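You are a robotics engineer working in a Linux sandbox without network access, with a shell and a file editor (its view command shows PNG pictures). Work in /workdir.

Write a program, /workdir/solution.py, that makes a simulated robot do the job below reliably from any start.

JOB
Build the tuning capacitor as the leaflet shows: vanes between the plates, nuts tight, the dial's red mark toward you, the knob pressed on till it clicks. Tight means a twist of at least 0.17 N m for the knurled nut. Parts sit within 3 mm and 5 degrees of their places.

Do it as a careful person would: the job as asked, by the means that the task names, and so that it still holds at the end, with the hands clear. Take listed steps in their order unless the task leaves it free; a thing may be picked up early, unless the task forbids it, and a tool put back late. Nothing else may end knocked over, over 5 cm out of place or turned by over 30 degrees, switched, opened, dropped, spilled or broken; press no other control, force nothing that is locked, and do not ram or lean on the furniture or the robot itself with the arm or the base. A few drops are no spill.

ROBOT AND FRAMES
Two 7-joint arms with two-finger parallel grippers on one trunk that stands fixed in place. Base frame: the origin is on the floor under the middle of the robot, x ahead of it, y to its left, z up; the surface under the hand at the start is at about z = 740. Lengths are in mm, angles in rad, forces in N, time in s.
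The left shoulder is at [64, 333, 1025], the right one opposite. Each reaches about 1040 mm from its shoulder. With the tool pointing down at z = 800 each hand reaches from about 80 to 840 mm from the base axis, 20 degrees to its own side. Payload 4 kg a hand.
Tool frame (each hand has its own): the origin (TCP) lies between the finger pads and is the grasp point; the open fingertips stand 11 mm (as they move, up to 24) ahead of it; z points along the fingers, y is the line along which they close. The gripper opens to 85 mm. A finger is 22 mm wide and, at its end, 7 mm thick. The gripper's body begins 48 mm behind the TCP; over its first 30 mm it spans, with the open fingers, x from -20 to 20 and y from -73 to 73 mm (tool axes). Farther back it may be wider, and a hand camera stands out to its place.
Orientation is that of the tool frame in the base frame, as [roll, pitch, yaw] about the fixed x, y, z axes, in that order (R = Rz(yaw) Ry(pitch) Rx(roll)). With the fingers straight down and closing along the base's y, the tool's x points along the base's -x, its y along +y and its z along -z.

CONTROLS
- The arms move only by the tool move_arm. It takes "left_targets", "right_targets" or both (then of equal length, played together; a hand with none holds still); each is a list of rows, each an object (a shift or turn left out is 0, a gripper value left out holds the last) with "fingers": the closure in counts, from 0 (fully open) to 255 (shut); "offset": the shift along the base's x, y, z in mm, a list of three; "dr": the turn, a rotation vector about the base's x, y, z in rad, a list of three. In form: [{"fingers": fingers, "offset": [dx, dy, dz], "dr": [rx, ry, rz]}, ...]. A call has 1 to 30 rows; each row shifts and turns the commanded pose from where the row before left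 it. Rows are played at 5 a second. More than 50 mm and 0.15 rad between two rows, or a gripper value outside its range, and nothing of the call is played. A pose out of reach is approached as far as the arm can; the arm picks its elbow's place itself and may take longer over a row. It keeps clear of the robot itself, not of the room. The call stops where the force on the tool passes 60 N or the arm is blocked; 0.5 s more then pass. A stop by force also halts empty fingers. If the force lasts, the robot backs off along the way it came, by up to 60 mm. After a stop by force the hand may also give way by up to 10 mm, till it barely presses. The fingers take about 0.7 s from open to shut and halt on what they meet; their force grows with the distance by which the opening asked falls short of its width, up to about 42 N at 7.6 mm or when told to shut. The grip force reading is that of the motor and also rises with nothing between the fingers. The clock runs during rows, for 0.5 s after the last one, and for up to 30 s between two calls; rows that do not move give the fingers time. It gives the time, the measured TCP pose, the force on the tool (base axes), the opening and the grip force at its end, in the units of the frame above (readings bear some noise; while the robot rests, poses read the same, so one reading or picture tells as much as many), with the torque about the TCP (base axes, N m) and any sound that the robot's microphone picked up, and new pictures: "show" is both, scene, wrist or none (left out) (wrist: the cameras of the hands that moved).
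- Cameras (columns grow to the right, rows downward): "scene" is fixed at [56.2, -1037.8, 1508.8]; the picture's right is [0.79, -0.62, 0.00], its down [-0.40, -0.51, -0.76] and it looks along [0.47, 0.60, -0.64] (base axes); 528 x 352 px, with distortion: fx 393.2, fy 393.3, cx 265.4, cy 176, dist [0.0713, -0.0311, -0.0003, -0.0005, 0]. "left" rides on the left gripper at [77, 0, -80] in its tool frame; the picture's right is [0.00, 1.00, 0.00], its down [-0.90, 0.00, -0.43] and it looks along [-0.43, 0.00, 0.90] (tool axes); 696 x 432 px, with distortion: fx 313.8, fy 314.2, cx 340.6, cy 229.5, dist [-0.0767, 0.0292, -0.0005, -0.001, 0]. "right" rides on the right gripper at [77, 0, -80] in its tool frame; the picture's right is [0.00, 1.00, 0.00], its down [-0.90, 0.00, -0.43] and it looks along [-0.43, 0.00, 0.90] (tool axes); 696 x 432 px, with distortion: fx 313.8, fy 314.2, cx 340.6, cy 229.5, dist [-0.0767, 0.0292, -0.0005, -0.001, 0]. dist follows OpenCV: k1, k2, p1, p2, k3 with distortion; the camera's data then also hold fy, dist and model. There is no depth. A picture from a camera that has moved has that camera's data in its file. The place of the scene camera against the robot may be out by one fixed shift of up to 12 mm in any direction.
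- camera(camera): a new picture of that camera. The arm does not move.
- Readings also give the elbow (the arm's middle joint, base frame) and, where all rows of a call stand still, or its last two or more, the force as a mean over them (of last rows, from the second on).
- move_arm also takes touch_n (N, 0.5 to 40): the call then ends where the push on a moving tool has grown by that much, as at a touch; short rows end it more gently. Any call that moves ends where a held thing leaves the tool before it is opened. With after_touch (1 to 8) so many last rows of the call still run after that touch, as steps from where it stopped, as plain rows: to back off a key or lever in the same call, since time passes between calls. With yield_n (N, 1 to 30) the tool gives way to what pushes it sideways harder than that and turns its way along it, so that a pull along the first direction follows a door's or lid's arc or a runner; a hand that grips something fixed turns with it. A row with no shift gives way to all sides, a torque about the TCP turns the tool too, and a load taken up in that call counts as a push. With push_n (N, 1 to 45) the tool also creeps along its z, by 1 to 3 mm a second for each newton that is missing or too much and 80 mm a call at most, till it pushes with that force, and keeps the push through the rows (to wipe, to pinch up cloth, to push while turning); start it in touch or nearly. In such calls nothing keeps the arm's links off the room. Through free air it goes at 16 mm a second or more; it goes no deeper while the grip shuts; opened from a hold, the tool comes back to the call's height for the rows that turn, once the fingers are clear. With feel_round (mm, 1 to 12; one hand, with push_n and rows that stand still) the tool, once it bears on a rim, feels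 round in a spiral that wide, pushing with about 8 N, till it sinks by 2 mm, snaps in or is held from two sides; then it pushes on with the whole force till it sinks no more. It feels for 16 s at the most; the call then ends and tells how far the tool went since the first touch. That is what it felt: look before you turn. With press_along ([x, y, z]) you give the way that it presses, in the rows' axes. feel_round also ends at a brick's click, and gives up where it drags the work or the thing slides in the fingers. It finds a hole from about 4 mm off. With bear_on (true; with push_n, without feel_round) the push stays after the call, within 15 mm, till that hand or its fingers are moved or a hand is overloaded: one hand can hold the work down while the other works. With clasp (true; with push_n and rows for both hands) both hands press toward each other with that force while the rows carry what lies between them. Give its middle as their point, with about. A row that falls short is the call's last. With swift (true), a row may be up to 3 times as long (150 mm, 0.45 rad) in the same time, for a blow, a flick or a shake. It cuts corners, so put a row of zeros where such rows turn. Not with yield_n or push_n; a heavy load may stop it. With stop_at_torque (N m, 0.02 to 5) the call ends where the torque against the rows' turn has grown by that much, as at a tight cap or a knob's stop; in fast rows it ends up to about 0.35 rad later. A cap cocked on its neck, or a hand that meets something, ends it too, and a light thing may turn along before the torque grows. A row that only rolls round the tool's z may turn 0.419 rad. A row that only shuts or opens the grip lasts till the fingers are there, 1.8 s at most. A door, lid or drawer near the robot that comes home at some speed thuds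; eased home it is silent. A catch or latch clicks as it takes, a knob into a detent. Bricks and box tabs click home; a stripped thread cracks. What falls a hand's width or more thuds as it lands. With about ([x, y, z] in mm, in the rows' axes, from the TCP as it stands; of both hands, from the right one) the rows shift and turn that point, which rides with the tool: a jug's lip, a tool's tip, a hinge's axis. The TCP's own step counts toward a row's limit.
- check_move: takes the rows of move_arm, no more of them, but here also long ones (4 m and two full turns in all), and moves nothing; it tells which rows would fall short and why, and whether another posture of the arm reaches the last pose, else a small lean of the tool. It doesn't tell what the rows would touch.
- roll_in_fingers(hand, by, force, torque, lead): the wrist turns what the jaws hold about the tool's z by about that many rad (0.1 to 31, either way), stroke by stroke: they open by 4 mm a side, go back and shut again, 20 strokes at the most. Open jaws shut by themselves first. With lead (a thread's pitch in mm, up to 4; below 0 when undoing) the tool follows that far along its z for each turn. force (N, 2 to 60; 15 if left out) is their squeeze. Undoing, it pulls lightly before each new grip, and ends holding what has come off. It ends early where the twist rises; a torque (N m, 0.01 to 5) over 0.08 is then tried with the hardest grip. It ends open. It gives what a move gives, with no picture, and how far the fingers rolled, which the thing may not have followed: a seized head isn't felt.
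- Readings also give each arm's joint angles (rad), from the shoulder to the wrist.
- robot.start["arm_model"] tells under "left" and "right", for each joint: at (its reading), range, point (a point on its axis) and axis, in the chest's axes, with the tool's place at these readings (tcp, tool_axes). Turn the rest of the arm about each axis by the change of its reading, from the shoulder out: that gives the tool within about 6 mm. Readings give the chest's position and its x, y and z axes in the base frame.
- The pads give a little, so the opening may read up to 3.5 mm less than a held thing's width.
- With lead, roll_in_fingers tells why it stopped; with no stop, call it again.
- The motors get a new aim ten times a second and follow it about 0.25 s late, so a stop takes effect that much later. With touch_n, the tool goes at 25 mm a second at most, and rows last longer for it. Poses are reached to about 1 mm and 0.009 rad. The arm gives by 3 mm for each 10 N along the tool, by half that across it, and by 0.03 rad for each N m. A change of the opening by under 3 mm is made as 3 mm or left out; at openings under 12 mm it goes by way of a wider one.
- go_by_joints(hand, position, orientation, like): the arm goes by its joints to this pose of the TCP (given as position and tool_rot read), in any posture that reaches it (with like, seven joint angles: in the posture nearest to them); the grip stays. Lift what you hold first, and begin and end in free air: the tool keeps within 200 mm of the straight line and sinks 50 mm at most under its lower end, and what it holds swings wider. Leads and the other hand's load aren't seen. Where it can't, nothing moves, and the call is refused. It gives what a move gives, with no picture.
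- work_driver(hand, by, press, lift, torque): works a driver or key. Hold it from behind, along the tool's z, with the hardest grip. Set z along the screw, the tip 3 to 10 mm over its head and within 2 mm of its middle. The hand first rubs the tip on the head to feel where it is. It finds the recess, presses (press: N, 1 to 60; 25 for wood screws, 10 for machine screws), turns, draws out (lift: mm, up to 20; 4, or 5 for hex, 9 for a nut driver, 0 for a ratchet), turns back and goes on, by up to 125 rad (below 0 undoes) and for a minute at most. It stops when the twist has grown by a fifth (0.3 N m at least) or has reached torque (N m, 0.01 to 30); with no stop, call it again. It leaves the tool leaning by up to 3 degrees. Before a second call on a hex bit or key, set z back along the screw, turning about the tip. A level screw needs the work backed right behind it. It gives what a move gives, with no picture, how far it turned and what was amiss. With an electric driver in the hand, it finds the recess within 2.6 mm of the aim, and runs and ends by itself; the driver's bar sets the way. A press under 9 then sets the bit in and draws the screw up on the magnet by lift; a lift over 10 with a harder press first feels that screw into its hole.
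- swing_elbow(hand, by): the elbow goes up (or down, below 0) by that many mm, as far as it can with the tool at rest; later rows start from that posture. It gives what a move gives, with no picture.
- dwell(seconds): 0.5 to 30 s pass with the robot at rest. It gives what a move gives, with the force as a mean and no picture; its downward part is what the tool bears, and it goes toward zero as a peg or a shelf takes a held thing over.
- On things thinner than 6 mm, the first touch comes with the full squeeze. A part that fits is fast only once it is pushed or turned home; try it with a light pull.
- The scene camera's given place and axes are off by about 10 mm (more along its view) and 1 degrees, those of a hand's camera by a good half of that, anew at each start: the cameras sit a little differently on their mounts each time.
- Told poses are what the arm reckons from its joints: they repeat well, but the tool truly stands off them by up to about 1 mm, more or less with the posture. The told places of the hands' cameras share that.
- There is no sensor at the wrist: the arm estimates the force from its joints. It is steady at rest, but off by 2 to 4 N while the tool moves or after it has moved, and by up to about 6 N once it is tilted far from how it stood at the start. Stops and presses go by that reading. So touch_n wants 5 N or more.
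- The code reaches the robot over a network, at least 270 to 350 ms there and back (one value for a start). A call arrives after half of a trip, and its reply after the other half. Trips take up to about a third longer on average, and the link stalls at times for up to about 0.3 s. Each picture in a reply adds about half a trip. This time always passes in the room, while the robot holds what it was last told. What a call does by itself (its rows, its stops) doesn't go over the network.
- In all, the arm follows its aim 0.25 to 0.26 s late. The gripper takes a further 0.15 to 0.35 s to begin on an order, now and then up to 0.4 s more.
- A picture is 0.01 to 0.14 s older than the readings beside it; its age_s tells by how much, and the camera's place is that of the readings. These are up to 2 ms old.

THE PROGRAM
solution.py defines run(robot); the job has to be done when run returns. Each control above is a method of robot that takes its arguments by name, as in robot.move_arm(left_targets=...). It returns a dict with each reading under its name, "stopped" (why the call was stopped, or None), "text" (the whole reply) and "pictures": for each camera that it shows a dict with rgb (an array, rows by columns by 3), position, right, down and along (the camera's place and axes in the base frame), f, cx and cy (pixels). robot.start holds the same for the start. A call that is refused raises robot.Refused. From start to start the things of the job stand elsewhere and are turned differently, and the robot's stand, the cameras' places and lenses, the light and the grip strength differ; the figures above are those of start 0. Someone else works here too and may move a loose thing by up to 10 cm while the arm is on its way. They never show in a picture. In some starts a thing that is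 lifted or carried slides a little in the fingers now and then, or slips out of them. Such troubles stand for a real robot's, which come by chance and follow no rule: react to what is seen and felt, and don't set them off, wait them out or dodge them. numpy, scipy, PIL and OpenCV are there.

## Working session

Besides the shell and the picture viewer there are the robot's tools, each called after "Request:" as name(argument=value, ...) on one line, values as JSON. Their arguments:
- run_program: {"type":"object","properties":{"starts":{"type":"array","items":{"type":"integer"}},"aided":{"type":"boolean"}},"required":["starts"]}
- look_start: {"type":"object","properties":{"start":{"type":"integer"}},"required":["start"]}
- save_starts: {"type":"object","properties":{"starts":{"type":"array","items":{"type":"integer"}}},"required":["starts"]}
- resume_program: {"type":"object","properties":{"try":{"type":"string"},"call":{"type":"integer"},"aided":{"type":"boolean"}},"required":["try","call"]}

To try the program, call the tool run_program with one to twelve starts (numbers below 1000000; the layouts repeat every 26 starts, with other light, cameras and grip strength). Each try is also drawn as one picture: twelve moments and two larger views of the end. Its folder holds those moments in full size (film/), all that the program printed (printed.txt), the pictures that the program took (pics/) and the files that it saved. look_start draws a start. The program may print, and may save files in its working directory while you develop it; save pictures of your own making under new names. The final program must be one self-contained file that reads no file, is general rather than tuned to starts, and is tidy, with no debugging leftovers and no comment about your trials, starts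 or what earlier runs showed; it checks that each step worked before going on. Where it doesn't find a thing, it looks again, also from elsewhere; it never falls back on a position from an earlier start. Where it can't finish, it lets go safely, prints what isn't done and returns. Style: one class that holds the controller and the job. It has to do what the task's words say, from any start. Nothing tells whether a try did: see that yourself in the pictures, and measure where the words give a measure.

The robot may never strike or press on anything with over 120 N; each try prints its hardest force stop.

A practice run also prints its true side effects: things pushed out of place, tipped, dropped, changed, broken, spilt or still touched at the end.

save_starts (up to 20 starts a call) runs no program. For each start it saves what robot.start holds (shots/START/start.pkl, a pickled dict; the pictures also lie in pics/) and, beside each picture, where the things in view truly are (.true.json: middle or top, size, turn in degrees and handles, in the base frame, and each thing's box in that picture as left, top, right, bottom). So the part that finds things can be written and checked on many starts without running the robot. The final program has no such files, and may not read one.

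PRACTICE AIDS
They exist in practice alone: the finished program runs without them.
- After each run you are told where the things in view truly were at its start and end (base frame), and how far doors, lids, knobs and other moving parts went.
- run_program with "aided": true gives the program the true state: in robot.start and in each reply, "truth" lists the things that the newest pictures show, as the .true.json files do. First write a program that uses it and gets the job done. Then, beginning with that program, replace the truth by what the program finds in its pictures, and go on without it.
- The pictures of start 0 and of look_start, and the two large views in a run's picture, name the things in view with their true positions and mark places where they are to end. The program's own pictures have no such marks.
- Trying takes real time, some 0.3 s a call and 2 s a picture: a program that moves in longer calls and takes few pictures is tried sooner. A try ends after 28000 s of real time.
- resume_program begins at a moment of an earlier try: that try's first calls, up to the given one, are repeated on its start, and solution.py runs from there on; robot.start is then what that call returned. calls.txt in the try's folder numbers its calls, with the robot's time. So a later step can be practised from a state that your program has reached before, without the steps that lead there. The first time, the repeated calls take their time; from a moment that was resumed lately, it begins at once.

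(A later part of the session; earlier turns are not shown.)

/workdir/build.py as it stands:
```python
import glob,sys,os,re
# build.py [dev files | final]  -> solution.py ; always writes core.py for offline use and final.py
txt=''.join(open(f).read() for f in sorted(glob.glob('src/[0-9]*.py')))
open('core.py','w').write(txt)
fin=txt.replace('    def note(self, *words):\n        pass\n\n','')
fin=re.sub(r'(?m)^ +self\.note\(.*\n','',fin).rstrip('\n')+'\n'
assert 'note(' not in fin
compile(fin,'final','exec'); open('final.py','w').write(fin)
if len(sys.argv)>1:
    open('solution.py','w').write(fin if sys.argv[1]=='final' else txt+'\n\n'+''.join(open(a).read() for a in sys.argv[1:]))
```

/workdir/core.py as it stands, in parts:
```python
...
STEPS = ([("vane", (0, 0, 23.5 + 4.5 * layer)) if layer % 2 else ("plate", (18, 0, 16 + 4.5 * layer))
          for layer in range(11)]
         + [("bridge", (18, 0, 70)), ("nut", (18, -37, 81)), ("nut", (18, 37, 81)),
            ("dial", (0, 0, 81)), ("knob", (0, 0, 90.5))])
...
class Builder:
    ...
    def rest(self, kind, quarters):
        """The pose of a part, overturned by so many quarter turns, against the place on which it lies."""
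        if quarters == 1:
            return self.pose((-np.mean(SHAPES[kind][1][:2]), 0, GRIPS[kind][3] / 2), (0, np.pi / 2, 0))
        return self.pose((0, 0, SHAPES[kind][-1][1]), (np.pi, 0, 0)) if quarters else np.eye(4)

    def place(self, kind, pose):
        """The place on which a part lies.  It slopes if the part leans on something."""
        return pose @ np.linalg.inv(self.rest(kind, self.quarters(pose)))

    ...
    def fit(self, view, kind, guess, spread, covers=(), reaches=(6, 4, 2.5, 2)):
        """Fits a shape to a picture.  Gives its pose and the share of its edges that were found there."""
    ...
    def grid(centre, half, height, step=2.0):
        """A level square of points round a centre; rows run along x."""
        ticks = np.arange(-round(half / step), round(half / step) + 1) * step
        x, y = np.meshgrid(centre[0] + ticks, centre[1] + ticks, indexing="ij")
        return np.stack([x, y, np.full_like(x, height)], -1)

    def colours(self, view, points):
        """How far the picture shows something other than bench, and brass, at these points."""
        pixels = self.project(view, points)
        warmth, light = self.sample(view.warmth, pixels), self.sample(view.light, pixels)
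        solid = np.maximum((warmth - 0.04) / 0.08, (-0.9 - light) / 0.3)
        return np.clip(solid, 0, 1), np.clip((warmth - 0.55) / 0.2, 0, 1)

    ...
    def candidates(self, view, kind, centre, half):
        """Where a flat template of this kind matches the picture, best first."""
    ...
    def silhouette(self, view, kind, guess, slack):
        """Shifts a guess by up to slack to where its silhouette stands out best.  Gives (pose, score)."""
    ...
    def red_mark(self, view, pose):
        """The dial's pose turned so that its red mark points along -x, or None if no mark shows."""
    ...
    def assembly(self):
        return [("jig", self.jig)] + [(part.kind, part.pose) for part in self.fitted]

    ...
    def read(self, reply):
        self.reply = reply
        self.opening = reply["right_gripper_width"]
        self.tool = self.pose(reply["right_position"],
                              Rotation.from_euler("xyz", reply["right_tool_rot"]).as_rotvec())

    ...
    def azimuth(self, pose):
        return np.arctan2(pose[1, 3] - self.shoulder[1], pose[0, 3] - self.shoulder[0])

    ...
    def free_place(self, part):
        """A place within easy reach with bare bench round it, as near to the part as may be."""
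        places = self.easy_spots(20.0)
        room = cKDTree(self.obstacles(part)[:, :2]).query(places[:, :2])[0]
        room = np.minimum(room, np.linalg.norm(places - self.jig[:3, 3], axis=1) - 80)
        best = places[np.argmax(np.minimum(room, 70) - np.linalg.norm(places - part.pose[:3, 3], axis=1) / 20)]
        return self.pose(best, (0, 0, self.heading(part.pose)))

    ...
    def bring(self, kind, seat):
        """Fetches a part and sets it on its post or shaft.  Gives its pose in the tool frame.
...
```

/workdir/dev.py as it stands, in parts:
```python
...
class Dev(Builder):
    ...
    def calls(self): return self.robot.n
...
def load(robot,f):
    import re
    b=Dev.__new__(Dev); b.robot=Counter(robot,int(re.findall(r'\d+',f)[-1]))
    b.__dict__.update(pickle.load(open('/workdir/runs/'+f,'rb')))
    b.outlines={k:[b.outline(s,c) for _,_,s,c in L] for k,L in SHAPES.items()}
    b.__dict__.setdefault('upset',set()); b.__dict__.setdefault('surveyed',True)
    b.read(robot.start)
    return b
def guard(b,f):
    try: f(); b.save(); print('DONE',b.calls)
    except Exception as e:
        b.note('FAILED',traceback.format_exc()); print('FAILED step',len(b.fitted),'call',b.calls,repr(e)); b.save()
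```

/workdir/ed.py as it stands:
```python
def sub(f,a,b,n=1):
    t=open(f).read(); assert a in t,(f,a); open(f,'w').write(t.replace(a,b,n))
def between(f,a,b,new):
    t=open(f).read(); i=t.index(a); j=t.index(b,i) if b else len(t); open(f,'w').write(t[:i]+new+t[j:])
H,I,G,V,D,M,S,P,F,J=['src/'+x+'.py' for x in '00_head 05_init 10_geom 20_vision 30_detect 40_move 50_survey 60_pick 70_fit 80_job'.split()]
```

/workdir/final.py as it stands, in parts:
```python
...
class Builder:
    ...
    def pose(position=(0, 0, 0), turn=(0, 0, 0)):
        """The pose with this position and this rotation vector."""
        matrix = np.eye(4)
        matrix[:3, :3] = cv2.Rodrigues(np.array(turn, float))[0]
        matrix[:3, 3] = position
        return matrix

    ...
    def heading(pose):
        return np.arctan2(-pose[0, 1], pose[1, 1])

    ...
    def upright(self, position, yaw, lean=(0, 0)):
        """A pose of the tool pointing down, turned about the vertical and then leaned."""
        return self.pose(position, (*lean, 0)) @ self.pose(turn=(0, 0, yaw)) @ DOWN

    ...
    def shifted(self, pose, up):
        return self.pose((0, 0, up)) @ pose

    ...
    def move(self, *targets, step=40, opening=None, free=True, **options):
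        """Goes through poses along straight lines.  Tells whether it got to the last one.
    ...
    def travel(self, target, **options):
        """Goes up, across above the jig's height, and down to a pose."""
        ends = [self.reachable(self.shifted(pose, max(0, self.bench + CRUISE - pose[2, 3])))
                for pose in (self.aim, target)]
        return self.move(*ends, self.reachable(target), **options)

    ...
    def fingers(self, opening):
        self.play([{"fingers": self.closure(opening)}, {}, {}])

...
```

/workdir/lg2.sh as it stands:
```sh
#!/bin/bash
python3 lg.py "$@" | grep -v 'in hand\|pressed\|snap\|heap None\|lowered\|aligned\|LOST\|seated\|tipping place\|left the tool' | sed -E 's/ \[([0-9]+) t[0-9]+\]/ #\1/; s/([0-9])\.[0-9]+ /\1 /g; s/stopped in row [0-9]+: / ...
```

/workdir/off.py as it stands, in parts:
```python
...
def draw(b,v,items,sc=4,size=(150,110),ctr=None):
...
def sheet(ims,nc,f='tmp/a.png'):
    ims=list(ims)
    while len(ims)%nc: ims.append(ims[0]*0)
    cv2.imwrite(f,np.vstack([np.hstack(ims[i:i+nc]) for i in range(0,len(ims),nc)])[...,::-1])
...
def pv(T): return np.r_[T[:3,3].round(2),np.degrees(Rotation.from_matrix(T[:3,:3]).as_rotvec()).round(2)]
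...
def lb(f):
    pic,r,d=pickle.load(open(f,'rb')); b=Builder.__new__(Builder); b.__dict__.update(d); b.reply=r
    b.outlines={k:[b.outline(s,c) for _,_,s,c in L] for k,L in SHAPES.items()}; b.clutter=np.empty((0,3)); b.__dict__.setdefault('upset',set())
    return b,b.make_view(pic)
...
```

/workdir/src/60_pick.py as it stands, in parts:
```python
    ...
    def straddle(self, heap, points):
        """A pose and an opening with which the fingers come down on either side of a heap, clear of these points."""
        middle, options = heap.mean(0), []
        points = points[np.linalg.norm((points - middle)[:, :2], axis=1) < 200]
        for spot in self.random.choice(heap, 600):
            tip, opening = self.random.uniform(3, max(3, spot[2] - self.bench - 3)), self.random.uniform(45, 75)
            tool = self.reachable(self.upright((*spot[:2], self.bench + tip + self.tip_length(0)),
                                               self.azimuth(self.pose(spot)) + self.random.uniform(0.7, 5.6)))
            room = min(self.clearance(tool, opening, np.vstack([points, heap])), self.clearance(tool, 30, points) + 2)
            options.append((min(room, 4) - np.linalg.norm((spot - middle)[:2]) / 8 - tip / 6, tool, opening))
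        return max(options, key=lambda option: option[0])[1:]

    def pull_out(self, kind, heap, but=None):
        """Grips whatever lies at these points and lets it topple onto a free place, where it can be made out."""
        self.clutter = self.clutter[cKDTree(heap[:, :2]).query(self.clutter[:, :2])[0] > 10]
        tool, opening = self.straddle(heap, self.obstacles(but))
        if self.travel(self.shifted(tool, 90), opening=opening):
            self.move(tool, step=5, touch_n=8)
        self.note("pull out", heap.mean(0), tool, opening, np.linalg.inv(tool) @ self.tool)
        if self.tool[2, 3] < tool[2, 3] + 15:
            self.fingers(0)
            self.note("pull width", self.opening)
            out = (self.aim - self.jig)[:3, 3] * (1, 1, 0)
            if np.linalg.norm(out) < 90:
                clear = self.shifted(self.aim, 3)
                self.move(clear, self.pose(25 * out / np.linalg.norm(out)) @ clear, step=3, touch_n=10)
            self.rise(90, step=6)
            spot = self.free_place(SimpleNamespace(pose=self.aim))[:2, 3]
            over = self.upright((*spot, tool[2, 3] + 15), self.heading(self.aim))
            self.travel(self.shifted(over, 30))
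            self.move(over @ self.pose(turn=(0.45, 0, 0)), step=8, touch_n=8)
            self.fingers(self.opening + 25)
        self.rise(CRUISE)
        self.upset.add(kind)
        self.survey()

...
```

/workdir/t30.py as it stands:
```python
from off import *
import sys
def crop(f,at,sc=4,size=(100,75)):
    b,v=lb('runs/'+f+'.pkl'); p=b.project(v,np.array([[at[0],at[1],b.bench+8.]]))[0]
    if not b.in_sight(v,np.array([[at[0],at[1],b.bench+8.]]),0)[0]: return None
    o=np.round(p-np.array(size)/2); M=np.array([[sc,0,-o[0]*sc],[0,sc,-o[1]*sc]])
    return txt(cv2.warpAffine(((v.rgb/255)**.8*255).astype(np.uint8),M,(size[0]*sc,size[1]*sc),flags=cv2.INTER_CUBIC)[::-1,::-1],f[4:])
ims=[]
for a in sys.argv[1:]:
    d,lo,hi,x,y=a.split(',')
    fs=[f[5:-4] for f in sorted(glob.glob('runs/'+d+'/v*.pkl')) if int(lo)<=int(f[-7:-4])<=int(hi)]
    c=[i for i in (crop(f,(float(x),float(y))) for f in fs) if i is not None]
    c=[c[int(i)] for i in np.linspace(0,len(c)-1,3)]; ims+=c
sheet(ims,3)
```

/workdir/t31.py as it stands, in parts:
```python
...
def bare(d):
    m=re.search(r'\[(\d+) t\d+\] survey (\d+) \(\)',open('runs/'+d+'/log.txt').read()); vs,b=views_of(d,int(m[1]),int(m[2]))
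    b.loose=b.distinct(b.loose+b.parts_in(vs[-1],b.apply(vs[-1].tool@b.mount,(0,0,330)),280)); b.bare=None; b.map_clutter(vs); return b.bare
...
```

```bash
cd /workdir && cat > tail_r.py <<'EOF'
def run(robot):
    t=robot.start['t']
    def when(d,n): return float([l for l in open('/workdir/runs/'+d+'/calls.txt') if l.split()[0]==str(n)][0].split()[1])
    d,n,c=min(STATES,key=lambda s:abs(when(s[0],s[2])-t))
    print(d,n); b=load(robot,'%s/state%d.pkl'%(d,n)); b.robot.n=c; b.aim=b.tool.copy()
    if b.bare.ndim==2 and b.bare.shape[1]>3: b.bare=b.grid(b.jig[:2,3],520,b.bench,4.)[cv2.erode(b.bare.astype(np.uint8),np.ones((11,11)))>0]
    b.surveyed=False; b.heap=None; k=len(b.fitted)
    def go():
        kind,seat=STEPS[k]; b.bring(kind,seat)
    guard(b,go)
EOF
echo "STATES=[('033_start46',417,426),('033_start49',309,309),('033_start50',291,291)]" > st.py; python3 build.py dev.py st.py tail_r.py; grep -h '^426 ' runs/033_start46/calls.txt;  grep -h '^309 ' runs/033_start49/calls.txt;  grep -h '^291 ' runs/033_start50/calls.txt; head -3 runs/033_start50/calls.txt
```

```text
426 1154.5 s move_arm
309 767.8 s move_arm
291 652.9 s move_arm
1 1.9 s move_arm
2 3.0 s move_arm
3 6.2 s move_arm
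```

Request:
resume_program(try="033_start50", call=291)

```text
start 50: the program ran to its end; ended at 830 s after 58 calls; force stops 0; side effects: tc vane4 is still touched; picture: runs/034_start50/film.png
truly, at the start (base frame, mm): stator plate middle [504.0, -344.0, 745.0], turned -113.0 degrees; rotor vane middle [509.0, -572.0, 745.0], turned -89.0 degrees; stator plate middle [464.0, -195.0, 745.0], turned -86.0 degrees; rotor vane middle [398.0, -628.0, 745.0], turned -72.0 degrees; stator plate middle [591.0, -338.0, 745.0], turned -91.0 degrees; rotor vane middle [580.0, -583.0, 745.0], turned 151.0 degrees; stator plate middle [550.0, -209.0, 745.0], turned -59.0 degrees; rotor vane middle [502.0, -682.0, 745.0], turned -121.0 degrees; stator plate middle [673.0, -371.0, 745.0], turned 177.0 degrees; rotor vane middle [678.0, -528.0, 745.0], turned -95.0 degrees; stator plate middle [687.0, -283.0, 745.0], turned -106.0 degrees; ceramic bridge middle [420.0, -486.0, 746.0], turned -76.0 degrees; tuning dial middle [640.0, -670.0, 745.0], turned -19.0 degrees; knurled nut middle [529.0, -780.0, 748.0], turned 123.0 degrees; knurled nut middle [460.0, -768.0, 748.0], turned 99.0 degrees; tuning knob middle [582.0, -721.0, 749.0], turned 3.0 degrees
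truly, at the end (base frame, mm): stator plate middle [593.0, -470.0, 770.0], turned -90.0 degrees; rotor vane middle [584.0, -470.0, 790.0], turned -90.0 degrees; stator plate middle [464.0, -195.0, 745.0], turned -86.0 degrees; rotor vane middle [584.0, -470.0, 799.0], turned -90.0 degrees; stator plate middle [593.0, -470.0, 779.0], turned -90.0 degrees; rotor vane middle [584.0, -470.0, 772.0], turned -90.0 degrees; stator plate middle [593.0, -470.0, 797.0], turned -90.0 degrees; rotor vane middle [584.0, -470.0, 828.0], turned -90.0 degrees; stator plate middle [593.0, -470.0, 761.0], turned -90.0 degrees; rotor vane middle [584.0, -469.0, 781.0], turned -86.0 degrees; stator plate middle [593.0, -469.0, 788.0], turned -90.0 degrees; ceramic bridge middle [420.0, -486.0, 746.0], turned -76.0 degrees; tuning dial middle [640.0, -670.0, 745.0], turned -19.0 degrees; knurled nut middle [529.0, -780.0, 748.0], turned 123.0 degrees; knurled nut middle [460.0, -768.0, 748.0], turned 99.0 degrees; tuning knob middle [582.0, -721.0, 749.0], turned 3.0 degrees
033_start50 291
DONE 349
```

Request:
resume_program(try="033_start49", call=309)

```text
start 49: the program ran to its end; ended at 1479 s after 164 calls; force stops 0; side effects: none; picture: runs/035_start49/film.png
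truly, at the start (base frame, mm): stator plate middle [502.0, -358.0, 745.0], turned -114.0 degrees; rotor vane middle [534.0, -597.0, 745.0], turned -90.0 degrees; stator plate middle [453.0, -225.0, 745.0], turned -103.0 degrees; rotor vane middle [442.0, -614.0, 745.0], turned -123.0 degrees; stator plate middle [574.0, -346.0, 745.0], turned -90.0 degrees; rotor vane middle [591.0, -597.0, 745.0], turned -87.0 degrees; stator plate middle [536.0, -200.0, 745.0], turned -76.0 degrees; rotor vane middle [547.0, -678.0, 745.0], turned -85.0 degrees; stator plate middle [660.0, -344.0, 745.0], turned 81.0 degrees; rotor vane middle [680.0, -487.0, 745.0], turned -70.0 degrees; stator plate middle [644.0, -208.0, 745.0], turned 72.0 degrees; ceramic bridge middle [459.0, -462.0, 746.0], turned -156.0 degrees; tuning dial middle [660.0, -572.0, 745.0], turned -113.0 degrees; knurled nut middle [605.0, -797.0, 748.0], turned 62.0 degrees; knurled nut middle [470.0, -709.0, 748.0], turned 96.0 degrees; tuning knob middle [766.0, -687.0, 749.0], turned 112.0 degrees
truly, at the end (base frame, mm): stator plate middle [593.0, -470.0, 770.0], turned -90.0 degrees; rotor vane middle [584.0, -470.0, 781.0], turned -90.0 degrees; stator plate middle [453.0, -225.0, 745.0], turned -103.0 degrees; rotor vane middle [584.0, -470.0, 790.0], turned -90.0 degrees; stator plate middle [593.0, -470.0, 761.0], turned -90.0 degrees; rotor vane middle [584.0, -470.0, 772.0], turned -91.0 degrees; stator plate middle [593.0, -470.0, 797.0], turned -90.0 degrees; rotor vane middle [584.0, -470.0, 799.0], turned -90.0 degrees; stator plate middle [593.0, -470.0, 779.0], turned -90.0 degrees; rotor vane middle [542.0, -666.0, 757.0], turned 58.0 degrees; stator plate middle [593.0, -470.0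, 788.0], turned -90.0 degrees; ceramic bridge middle [459.0, -462.0, 746.0], turned -156.0 degrees; tuning dial middle [661.0, -572.0, 744.0], turned -112.0 degrees; knurled nut middle [605.0, -797.0, 748.0], turned 62.0 degrees; knurled nut middle [463.0, -717.0, 748.0], turned 99.0 degrees; tuning knob middle [766.0, -687.0, 749.0], turned 112.0 degrees
033_start49 309
FAILED step 9 call 473 RuntimeError('no vane could be found and picked up')
```

Request:
resume_program(try="033_start46", call=426)

```text
start 46: the program ran to its end; ended at 1497 s after 105 calls; force stops 0; side effects: tc nut1 is still touched; picture: runs/036_start46/film.png
truly, at the start (base frame, mm): stator plate middle [477.0, -353.0, 745.0], turned -72.0 degrees; rotor vane middle [451.0, -492.0, 745.0], turned -86.0 degrees; stator plate middle [518.0, -238.0, 745.0], turned -91.0 degrees; rotor vane middle [469.0, -617.0, 745.0], turned -66.0 degrees; stator plate middle [578.0, -341.0, 745.0], turned -83.0 degrees; rotor vane middle [565.0, -577.0, 745.0], turned 141.0 degrees; stator plate middle [579.0, -190.0, 745.0], turned -82.0 degrees; rotor vane middle [539.0, -669.0, 745.0], turned -83.0 degrees; stator plate middle [673.0, -336.0, 745.0], turned -111.0 degrees; rotor vane middle [643.0, -578.0, 745.0], turned -92.0 degrees; stator plate middle [765.0, -251.0, 745.0], turned -120.0 degrees; ceramic bridge middle [380.0, -332.0, 746.0], turned 132.0 degrees; tuning dial middle [641.0, -650.0, 745.0], turned 6.0 degrees; knurled nut middle [422.0, -740.0, 748.0], turned 127.0 degrees; knurled nut middle [469.0, -735.0, 748.0], turned 84.0 degrees; tuning knob middle [568.0, -759.0, 749.0], turned 5.0 degrees
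truly, at the end (base frame, mm): stator plate middle [593.0, -470.0, 769.0], turned -90.0 degrees; rotor vane middle [584.0, -470.0, 790.0], turned -89.0 degrees; stator plate middle [593.0, -470.0, 787.0], turned -90.0 degrees; rotor vane middle [584.0, -470.0, 799.0], turned -90.0 degrees; stator plate middle [593.0, -470.0, 760.0], turned -90.0 degrees; stator plate middle [593.0, -470.0, 796.0], turned -90.0 degrees; rotor vane middle [584.0, -470.0, 808.0], turned -90.0 degrees; stator plate middle [593.0, -470.0, 778.0], turned -90.0 degrees; rotor vane middle [584.0, -470.0, 781.0], turned -90.0 degrees; stator plate middle [593.0, -470.0, 805.0], turned -90.0 degrees; ceramic bridge middle [585.0, -470.0, 815.0], turned -90.0 degrees; tuning dial middle [641.0, -650.0, 744.0], turned 6.0 degrees; knurled nut middle [593.0, -433.0, 834.0], turned -1.0 degrees; knurled nut middle [593.0, -507.0, 829.0], turned -175.0 degrees; tuning knob middle [568.0, -759.0, 749.0], turned 5.0 degrees; tuning capacitor leaflet middle [859.0, -547.0, 873.0], turned -101.0 degrees
033_start46 417
DONE 531
```

```bash
cd /workdir && for r in 034_start50 035_start49 036_start46; do W=175 ./lg2.sh $r | grep -v roomiest | head -40; done
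```

```text
===== 034_start50
 #299 survey 4 () 7 ((vane 0 1 [544 -481 740 14 -2 51.7]))
 #301 approach vane [544 -481 740 14 -2 51.7] [540 -488 742 12 11 52.2] 1 -3 0 7
 #303 pull out [546 -482 743.5] [542 -481 770 178 22 0] 63 [-0 1 -3 -0 0 0]
 #304 pull width 35.9
 #318 survey 4 () 7 ((vane 2 1 [515 -598 739 0 0 59.7]))
 #320 tip over vane 2 [516 -599 739 0 0 59.6] 18.6
 #329 tipped [0 0 1 0 0 0] (-1 1 -1 1 0 0 1.8) (-6 -745 1001.1)
 #334 approach vane [515 -590 739 0 0 37.5] [507 -595 739 0 0 37.5] 1 26 0 7
===== 035_start49
 #329 heap (372 [482 -706 755])
 #329 survey 10 (vane nut) 5 ()
 #349 heap (367 [482 -706 755])
 #349 survey 10 (vane nut) 5 ()
 #351 pull out [482 -706 755] [483 -706 766 44 -174 -0] 59 [0 0 0 0 -0 0.1]
 #352 pull width 9.2
 #377 heap (151 [500 -705 754.4])
 #377 survey 10 (vane) 6 ()
 #379 pull out [500 -705 754.4] [499 -706 766 176 -37 0] 55 [0 -0 -1 0 0 -0]
 #380 pull width 35.3
 #393 survey 4 () 7 ((vane 2 1 [536 -670 746 -25 14 121.6]))
 #395 approach vane [534 -667 754 74 139 -17] None None 29 0 6
 #397 pull out [530 -661 749.2] [530 -660 767 110 -142 -0] 58 [-0 -0 0 0 -0 0.2]
 #398 pull width 9.2
 #423 heap (149 [546 -681 754.8])
 #423 survey 10 (vane) 6 ()
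 #425 pull out [546 -681 754.8] [547 -682 766 174 -45 0] 69 [0 -0 -0 0 -0 -0.3]
 #426 pull width 51.2
 #451 heap (155 [554 -672 755])
 #451 survey 10 (vane) 6 ()
 #453 pull out [554 -672 755] [555 -674 766 156 88 0] 66 [-0 -0 -0 0 0 0.1]
 #454 pull width 9.2
 #471 survey 6 () 7 ((vane 2 1 [542 -672 738 56 -14 150.3]))
 #473 approach vane [547 -674 744 -24 -137 -12.9] None None 31 0 6
 #473 FAILED Traceback (most recent call last):
 RuntimeError: no vane could be found and picked up
 
===== 036_start46
 #417    >  (heard: thud) F (-0 0 0.4) w 85 at [655 -632 151.7]
 #446 heap (47 [655 -626 753.7])
 #446 survey 10 (nut) 2 ()
 #466 heap (46 [655 -626 753.5])
 #466 survey 10 (nut) 2 ()
 #468 pull out [655 -626 753.5] [654 -625 767 58 -170 -0] 71 [0 0 0 0 0 0]
 #469 pull width 24.3
 #482 survey 4 () 3 ((nut 2 1 [537 -642 739 0 0 0]))
 #484 tip over nut 2 [537 -643 739 0 0 0] 27.3
 #493 tipped [-0 -0 -0 -0 0 0.1] (-1 1 -0 1 -0 0 2.1) (128 -686 1237.1)
 #498 approach nut [534 -653 751 -14 89 14.7] None None 41 0 2
 #500 pull out [541 -650 751.8] [540 -651 767 172 51 0] 70 [0 0 0 0 -0 -0]
 #501 pull width 25.1
 #514 survey 4 () 3 ()
```

```bash
cd /workdir && cat > tmp/e10.py <<'EOF'
from ed import *
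sub(P,'''            options.append((min(room, 4) - np.linalg.norm((spot - middle)[:2]) / 8 - tip / 6, tool, opening))
''','''            cost = np.linalg.norm((spot - middle)[:2]) / 8 + tip / 6 + np.std(heap @ tool[:3, 1]) / 2
            options.append((min(room, 4) - cost, tool, opening))
''')
sub(P,'''        """Grips whatever lies at these points and lets it topple onto a free place, where it can be made out."""
''','''        """Grips whatever lies at these points and puts it on a free place, laying it over if it stands on edge."""
''')
sub(P,'''            over = self.upright((*spot, tool[2, 3] + 15), self.heading(self.aim))
            self.travel(self.shifted(over, 30))
            self.move(over @ self.pose(turn=(0.45, 0, 0)), step=8, touch_n=8)
            self.fingers(self.opening + 25)
''','''            over = self.upright((*spot, tool[2, 3] + 1), self.heading(self.aim))
            self.travel(self.shifted(over, 45))
            if self.opening < 14:
                lean = np.copysign(0.8, (over - self.jig)[:3, 3] @ over[:3, 1])
                over = self.shifted(over, 14) @ self.pose(turn=(lean, 0, 0))
            self.move(over, step=6, touch_n=8)
            self.fingers(self.opening + 20)
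''')
EOF
PYTHONPATH=. python3 tmp/e10.py; python3 build.py dev.py st.py tail_r.py; awk 'length>120{print FILENAME":"FNR": "length": "$0}' final.py; sed -n '/def straddle/,/def relocate/p' src/60_pick.py; python3 t30.py 036_start46,484,498,538,-648
```

```text
    def straddle(self, heap, points):
        """A pose and an opening with which the fingers come down on either side of a heap, clear of these points."""
        middle, options = heap.mean(0), []
        points = points[np.linalg.norm((points - middle)[:, :2], axis=1) < 200]
        for spot in self.random.choice(heap, 600):
            tip, opening = self.random.uniform(3, max(3, spot[2] - self.bench - 3)), self.random.uniform(45, 75)
            tool = self.reachable(self.upright((*spot[:2], self.bench + tip + self.tip_length(0)),
                                               self.azimuth(self.pose(spot)) + self.random.uniform(0.7, 5.6)))
            room = min(self.clearance(tool, opening, np.vstack([points, heap])), self.clearance(tool, 30, points) + 2)
            cost = np.linalg.norm((spot - middle)[:2]) / 8 + tip / 6 + np.std(heap @ tool[:3, 1]) / 2
            options.append((min(room, 4) - cost, tool, opening))
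        return max(options, key=lambda option: option[0])[1:]

    def pull_out(self, kind, heap, but=None):
        """Grips whatever lies at these points and puts it on a free place, laying it over if it stands on edge."""
        self.clutter = self.clutter[cKDTree(heap[:, :2]).query(self.clutter[:, :2])[0] > 10]
        tool, opening = self.straddle(heap, self.obstacles(but))
        if self.travel(self.shifted(tool, 90), opening=opening):
            self.move(tool, step=5, touch_n=8)
        self.note("pull out", heap.mean(0), tool, opening, np.linalg.inv(tool) @ self.tool)
        if self.tool[2, 3] < tool[2, 3] + 15:
            self.fingers(0)
            self.note("pull width", self.opening)
            out = (self.aim - self.jig)[:3, 3] * (1, 1, 0)
            if np.linalg.norm(out) < 90:
                clear = self.shifted(self.aim, 3)
                self.move(clear, self.pose(25 * out / np.linalg.norm(out)) @ clear, step=3, touch_n=10)
            self.rise(90, step=6)
            spot = self.free_place(SimpleNamespace(pose=self.aim))[:2, 3]
            over = self.upright((*spot, tool[2, 3] + 1), self.heading(self.aim))
            self.travel(self.shifted(over, 45))
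            if self.opening < 14:
                lean = np.copysign(0.8, (over - self.jig)[:3, 3] @ over[:3, 1])
                over = self.shifted(over, 14) @ self.pose(turn=(lean, 0, 0))
            self.move(over, step=6, touch_n=8)
            self.fingers(self.opening + 20)
        self.rise(CRUISE)
        self.upset.add(kind)
        self.survey()

    def relocate(self, grasp):
```

View /workdir/tmp/a.png

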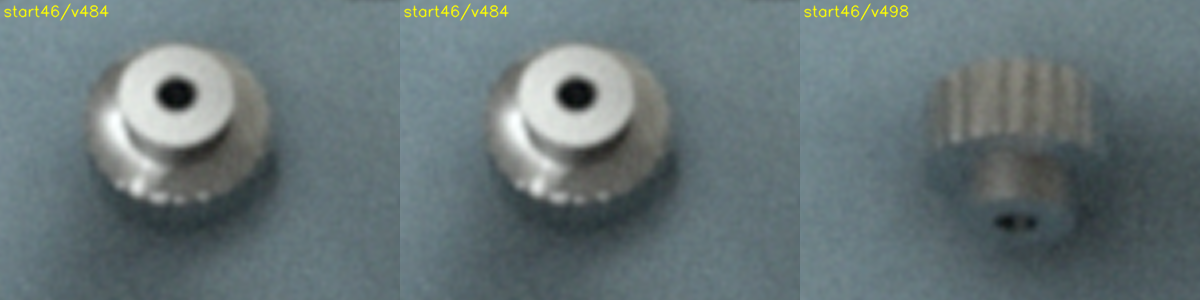

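Request:
resume_program(try="033_start49", call=309)

```text
start 49: the program ran to its end; ended at 1311 s after 127 calls; force stops 0; side effects: tc vane5 is still touched; picture: runs/037_start49/film.png
truly, at the start (base frame, mm): stator plate middle [502.0, -358.0, 745.0], turned -114.0 degrees; rotor vane middle [534.0, -597.0, 745.0], turned -90.0 degrees; stator plate middle [453.0, -225.0, 745.0], turned -103.0 degrees; rotor vane middle [442.0, -614.0, 745.0], turned -123.0 degrees; stator plate middle [574.0, -346.0, 745.0], turned -90.0 degrees; rotor vane middle [591.0, -597.0, 745.0], turned -87.0 degrees; stator plate middle [536.0, -200.0, 745.0], turned -76.0 degrees; rotor vane middle [547.0, -678.0, 745.0], turned -85.0 degrees; stator plate middle [660.0, -344.0, 745.0], turned 81.0 degrees; rotor vane middle [680.0, -487.0, 745.0], turned -70.0 degrees; stator plate middle [644.0, -208.0, 745.0], turned 72.0 degrees; ceramic bridge middle [459.0, -462.0, 746.0], turned -156.0 degrees; tuning dial middle [660.0, -572.0, 745.0], turned -113.0 degrees; knurled nut middle [605.0, -797.0, 748.0], turned 62.0 degrees; knurled nut middle [470.0, -709.0, 748.0], turned 96.0 degrees; tuning knob middle [766.0, -687.0, 749.0], turned 112.0 degrees
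truly, at the end (base frame, mm): stator plate middle [593.0, -470.0, 770.0], turned -90.0 degrees; rotor vane middle [584.0, -470.0, 781.0], turned -90.0 degrees; stator plate middle [453.0, -225.0, 745.0], turned -103.0 degrees; rotor vane middle [584.0, -470.0, 790.0], turned -90.0 degrees; stator plate middle [593.0, -470.0, 761.0], turned -90.0 degrees; rotor vane middle [584.0, -470.0, 772.0], turned -91.0 degrees; stator plate middle [593.0, -470.0, 797.0], turned -90.0 degrees; rotor vane middle [584.0, -470.0, 799.0], turned -90.0 degrees; stator plate middle [593.0, -470.0, 779.0], turned -90.0 degrees; rotor vane middle [583.0, -470.0, 827.0], turned -90.0 degrees; stator plate middle [593.0, -470.0, 788.0], turned -90.0 degrees; ceramic bridge middle [459.0, -462.0, 746.0], turned -156.0 degrees; tuning dial middle [661.0, -572.0, 744.0], turned -112.0 degrees; knurled nut middle [605.0, -797.0, 748.0], turned 62.0 degrees; knurled nut middle [457.0, -711.0, 748.0], turned 70.0 degrees; tuning capacitor leaflet middle [851.0, -377.0, 873.0], turned -99.0 degrees
033_start49 309
DONE 436
```

```bash
cd /workdir && W=175 ./lg2.sh 037_start49 | grep -v roomiest | head -30; cat > t32.py <<'EOF'
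from off import *
b,v=lb('runs/036_start46/v498.pkl'); b.upset={'nut'}
print([pv(p)[:2] for p in b.candidates(v,'nut',(540,-650),60)])
res=[]
for yaw in np.radians(range(0,360,24)):
    g=b.pose((541,-650,b.bench),(0,0,yaw))@b.rest('nut',1)
    g,s0=b.silhouette(v,'nut',g,10)
    pose,q=max((b.fit(v,'nut',g@b.pose((0,0,sh)),(4,4,.3,0,0,.25),b.assembly()) for sh in (-2.5,0,2.5)),key=lambda f:f[1])
    s=b.silhouette(v,'nut',pose,0)[1]; res.append((s+q,pose)); print(round(np.degrees(yaw)),round(s0,2),round(s,2),round(q,2),pv(b.place('nut',pose))[[0,1,5]].round())
pose=max(res,key=lambda r:r[0])[1]
pts=b.grid((541,-650),30,b.bench+10,.25); sol=b.colours(v,pts)[0]
sheet([draw(b,v,[('nut',pose)],4,(100,75)),cv2.resize(np.dstack([sol*255]*3).astype(np.uint8),(400,300))],2)
EOF
python3 t32.py
```

```text
===== 037_start49
 #329 heap (369 [482 -706 754.9])
 #329 survey 10 (vane nut) 5 ()
 #349 heap (370 [481 -706 755])
 #349 survey 10 (vane nut) 5 ()
 #351 pull out [481 -706 755] [483 -702 766 179 9 0] 74 [0 0 -0 0 0 -0]
 #352 pull width 8.7
 #355    >  (right hand out of reach, approached as far as the arm can: row 14 (row 14: joint 6 at its end (1 is at the shoulder); short by 3 mm and 0 rad)) F (-0 -1 0.1) w 9 
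 #357    >  (right hand out of reach, approached as far as the arm can: row 7 (row 7: joint 6 at its end (1 is at the shoulder); short by 7 mm and 0 rad)) F (-0 -0 -1.5) w 29 
 #358    >  (right hand out of reach, approached as far as the arm can: row 1 (row 1: joint 6 at its end (1 is at the shoulder); short by 9 mm and 0 rad)) F (-1 -1 1.0) w 85 a
 #371 survey 7 () 7 ((vane 2 1 [486 -684 746 -18 21 91]))
 #373 approach vane [487 -680 753 111 116 -27.7] None None 4 0 6
 #375 pull out [486 -673 748.8] [486 -676 766 176 34 0] 65 [-0 -0 0 0 0 0.1]
 #376 pull width 8.7
 #379    >  (right hand out of reach, approached as far as the arm can: row 14 (row 14: joint 6 at its end (1 is at the shoulder); short by 2 mm and 0 rad)) F (0 -2 -0.9) w 8 
 #381    >  (right hand out of reach, approached as far as the arm can: row 6 (row 6: joint 6 at its end (1 is at the shoulder); short by 7 mm and 0 rad)) F (-0 -2 -0.8) w 29 
 #382    >  (right hand out of reach, approached as far as the arm can: row 1 (row 1: joint 6 at its end (1 is at the shoulder); short by 17 mm and 0 rad)) F (0 -2 1.4) w 85 a
 #384    >  (right hand out of reach, approached as far as the arm can: row 1 (row 1: joint 6 at its end (1 is at the shoulder); short by 7 mm and 0 rad)) F (-0 -3 -2.2) w 85 
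 #395 survey 7 () 7 ((vane 2 1 [501 -620 739 0 0 97.7]))
 #397 approach vane [501 -620 747 118 135 0] [502 -625 755 104 116 -12.3] 1 50 0 7
 #397 tip over vane 2 [503 -628 747 -25 9 94.7] -16.9
 #405 pull out [501 -618 750.2] [501 -617 769 35 -176 -0] 68 [-1 0 -0 -0 -0 0.2]
 #406 pull width 34.7
 #409    >  (right hand out of reach, approached as far as the arm can: row 10 (row 10: joint 4, 6 at its end (1 is at the shoulder); short by 2 mm and 0 rad)) F (0 -2 -1.4) w
 #419 survey 4 () 7 ()
[array([ 538., -650.])]
0 0.75 0.65 0.33 [ 544. -650.   -1.]
24 0.72 0.64 0.62 [ 538. -651.   18.]
48 0.72 0.67 0.34 [ 538. -651.   55.]
72 0.75 0.7 0.32 [ 539. -650.   78.]
96 0.75 0.61 0.46 [ 535. -647.  100.]
120 0.79 0.73 0.38 [ 540. -649.  121.]
144 0.78 0.73 0.38 [ 537. -651.  141.]
168 0.74 0.68 0.41 [ 536. -650.  175.]
192 0.73 0.71 0.44 [ 537. -651. -163.]
216 0.71 0.71 0.45 [ 538. -651. -159.]
240 0.74 0.74 0.32 [ 539. -650. -121.]
264 0.81 0.69 0.36 [ 539. -649.  -96.]
288 0.79 0.74 0.47 [ 542. -653.  -70.]
312 0.74 0.73 0.36 [ 540. -653.  -57.]
336 0.73 0.72 0.32 [ 541. -652.  -34.]
```

View /workdir/tmp/a.png

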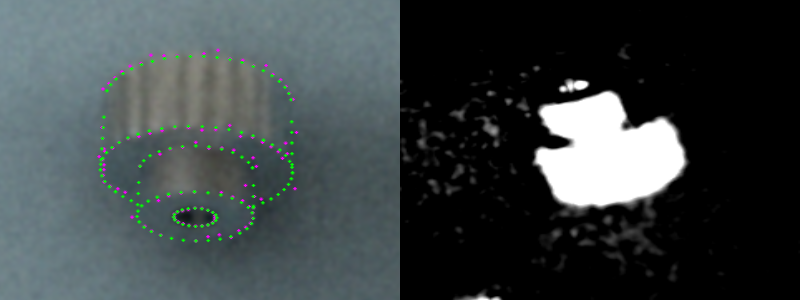

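```bash
cd /workdir && cat > tmp/e11.py <<'EOF'
from ed import *
sub(P,'''            spot = self.free_place(SimpleNamespace(pose=self.aim))[:2, 3]
            over = self.upright((*spot, tool[2, 3] + 1), self.heading(self.aim))
''','''            place = self.free_place(SimpleNamespace(pose=self.aim))
            over = self.upright((*place[:2, 3], tool[2, 3] + 1), self.azimuth(place) + np.pi)
''')
sub(P,'''            self.fingers(self.opening + 20)
''','''            self.fingers(self.opening + 20)
            self.move(self.aim @ self.pose((0, 0, -45)), step=8)
''')
EOF
PYTHONPATH=. python3 tmp/e11.py; python3 build.py dev.py st.py tail_r.py
```

```text
(no output)
```

Request:
resume_program(try="033_start49", call=309)

```text
start 49: the program ran to its end; ended at 1281 s after 128 calls; force stops 0; side effects: tc vane5 is still touched; picture: runs/038_start49/film.png
truly, at the start (base frame, mm): stator plate middle [502.0, -358.0, 745.0], turned -114.0 degrees; rotor vane middle [534.0, -597.0, 745.0], turned -90.0 degrees; stator plate middle [453.0, -225.0, 745.0], turned -103.0 degrees; rotor vane middle [442.0, -614.0, 745.0], turned -123.0 degrees; stator plate middle [574.0, -346.0, 745.0], turned -90.0 degrees; rotor vane middle [591.0, -597.0, 745.0], turned -87.0 degrees; stator plate middle [536.0, -200.0, 745.0], turned -76.0 degrees; rotor vane middle [547.0, -678.0, 745.0], turned -85.0 degrees; stator plate middle [660.0, -344.0, 745.0], turned 81.0 degrees; rotor vane middle [680.0, -487.0, 745.0], turned -70.0 degrees; stator plate middle [644.0, -208.0, 745.0], turned 72.0 degrees; ceramic bridge middle [459.0, -462.0, 746.0], turned -156.0 degrees; tuning dial middle [660.0, -572.0, 745.0], turned -113.0 degrees; knurled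 nut middle [605.0, -797.0, 748.0], turned 62.0 degrees; knurled nut middle [470.0, -709.0, 748.0], turned 96.0 degrees; tuning knob middle [766.0, -687.0, 749.0], turned 112.0 degrees
truly, at the end (base frame, mm): stator plate middle [593.0, -470.0, 770.0], turned -90.0 degrees; rotor vane middle [584.0, -470.0, 781.0], turned -90.0 degrees; stator plate middle [453.0, -225.0, 745.0], turned -103.0 degrees; rotor vane middle [584.0, -470.0, 790.0], turned -90.0 degrees; stator plate middle [593.0, -470.0, 761.0], turned -90.0 degrees; rotor vane middle [584.0, -470.0, 772.0], turned -91.0 degrees; stator plate middle [593.0, -470.0, 797.0], turned -90.0 degrees; rotor vane middle [584.0, -470.0, 799.0], turned -90.0 degrees; stator plate middle [593.0, -470.0, 779.0], turned -90.0 degrees; rotor vane middle [584.0, -470.0, 826.0], turned -90.0 degrees; stator plate middle [593.0, -470.0, 788.0], turned -90.0 degrees; ceramic bridge middle [459.0, -462.0, 746.0], turned -156.0 degrees; tuning dial middle [661.0, -572.0, 744.0], turned -112.0 degrees; knurled nut middle [605.0, -797.0, 748.0], turned 62.0 degrees; knurled nut middle [468.0, -703.0, 748.0], turned 51.0 degrees; tuning capacitor leaflet middle [851.0, -377.0, 873.0], turned -99.0 degrees
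033_start49 309
DONE 437
```

```bash
cd /workdir && W=175 ./lg2.sh 038_start49 | grep -v roomiest | head -30
```

```text
===== 038_start49
 #329 heap (363 [482 -706 754.9])
 #329 survey 10 (vane nut) 5 ()
 #349 heap (368 [482 -706 754.9])
 #349 survey 10 (vane nut) 5 ()
 #351 pull out [482 -706 754.9] [479 -706 766 179 6 0] 52 [-0 0 2 0 0 0.1]
 #352 pull width 24.9
 #378 heap (149 [493 -718 755])
 #378 survey 10 (vane) 6 ()
 #380 pull out [493 -718 755] [495 -718 766 158 -85 0] 68 [0 -0 -0 0 0 0]
 #381 pull width 8.7
 #395 survey 4 () 7 ((vane 2 1 [546 -730 739 0 0 -128.1]))
 #397 tip over vane 2 [547 -730 739 0 0 -127.9] 2.2
 #404 set down vane [545 -740 739 0 0 -109.9] [0 0 0 0 0 0]
 #408 tip over vane 2 [545 -739 739 0 0 -111.6] 16.3
 #417 tipped [0 1 -0 0 0 0] (0 1 0 2 -0 -0 -0.6) (461 -261 1132.9)
 #422 approach vane [575 -680 739 0 0 -55.9] [569 -673 739 0 0 -56.5] 1 49 0 7
```

```bash
cd /workdir && cat > t33.py <<'EOF'
from off import *
import re,os
ims=[]
for d in sorted(glob.glob('runs/02[4-9]_*')+glob.glob('runs/03[03]_*')):
    if not os.path.exists(d+'/log.txt'): continue
    m=re.findall(r'\[(\d+) t\d+\] seated dial',open(d+'/log.txt').read())
    if not m: continue
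    b,v=lb('%s/v%03d.pkl'%(d,int(m[-1]))); place=b.jig@b.pose((0,0,81))
    pose,q=b.fit(v,'dial',place,(.5,.5,2,.03,.03,.05),b.assembly(),reaches=(3,2,2)); r=b.red_mark(v,pose)
    print(d[5:],round(q,2),None if r is None else round(np.degrees(b.heading(r)-b.heading(b.jig)),1),end='; ')
    if len(ims)<3: ims.append(draw(b,v,[('dial',pose)],2,(200,150)))
sheet(ims,3)
EOF
python3 t33.py
```

```text
024_start26 0.82 -0.6; 024_start27 0.79 -1.3; 024_start28 0.85 -1.1; 024_start29 0.85 -0.7; 024_start30 0.83 0.2; 024_start31 0.87 2.0; 024_start32 0.89 -2.4; 024_start33 0.88 0.3; 024_start34 0.83 1.3; 024_start35 0.82 -2.8; 024_start36 0.87 -1.4; 024_start37 0.81 0.1; 025_start43 0.79 -0.0; 025_start44 0.89 1.3; 025_start45 0.83 -0.3; 026_start39 0.82 -0.1; 027_start41 0.77 0.4; 028_start42 0.86 -0.3; 029_start38 0.86 0.4; 030_start40 0.85 -0.1; 033_start47 0.82 -0.2; 033_start48 0.88 0.1; 033_start51 0.77 -0.7; 
```

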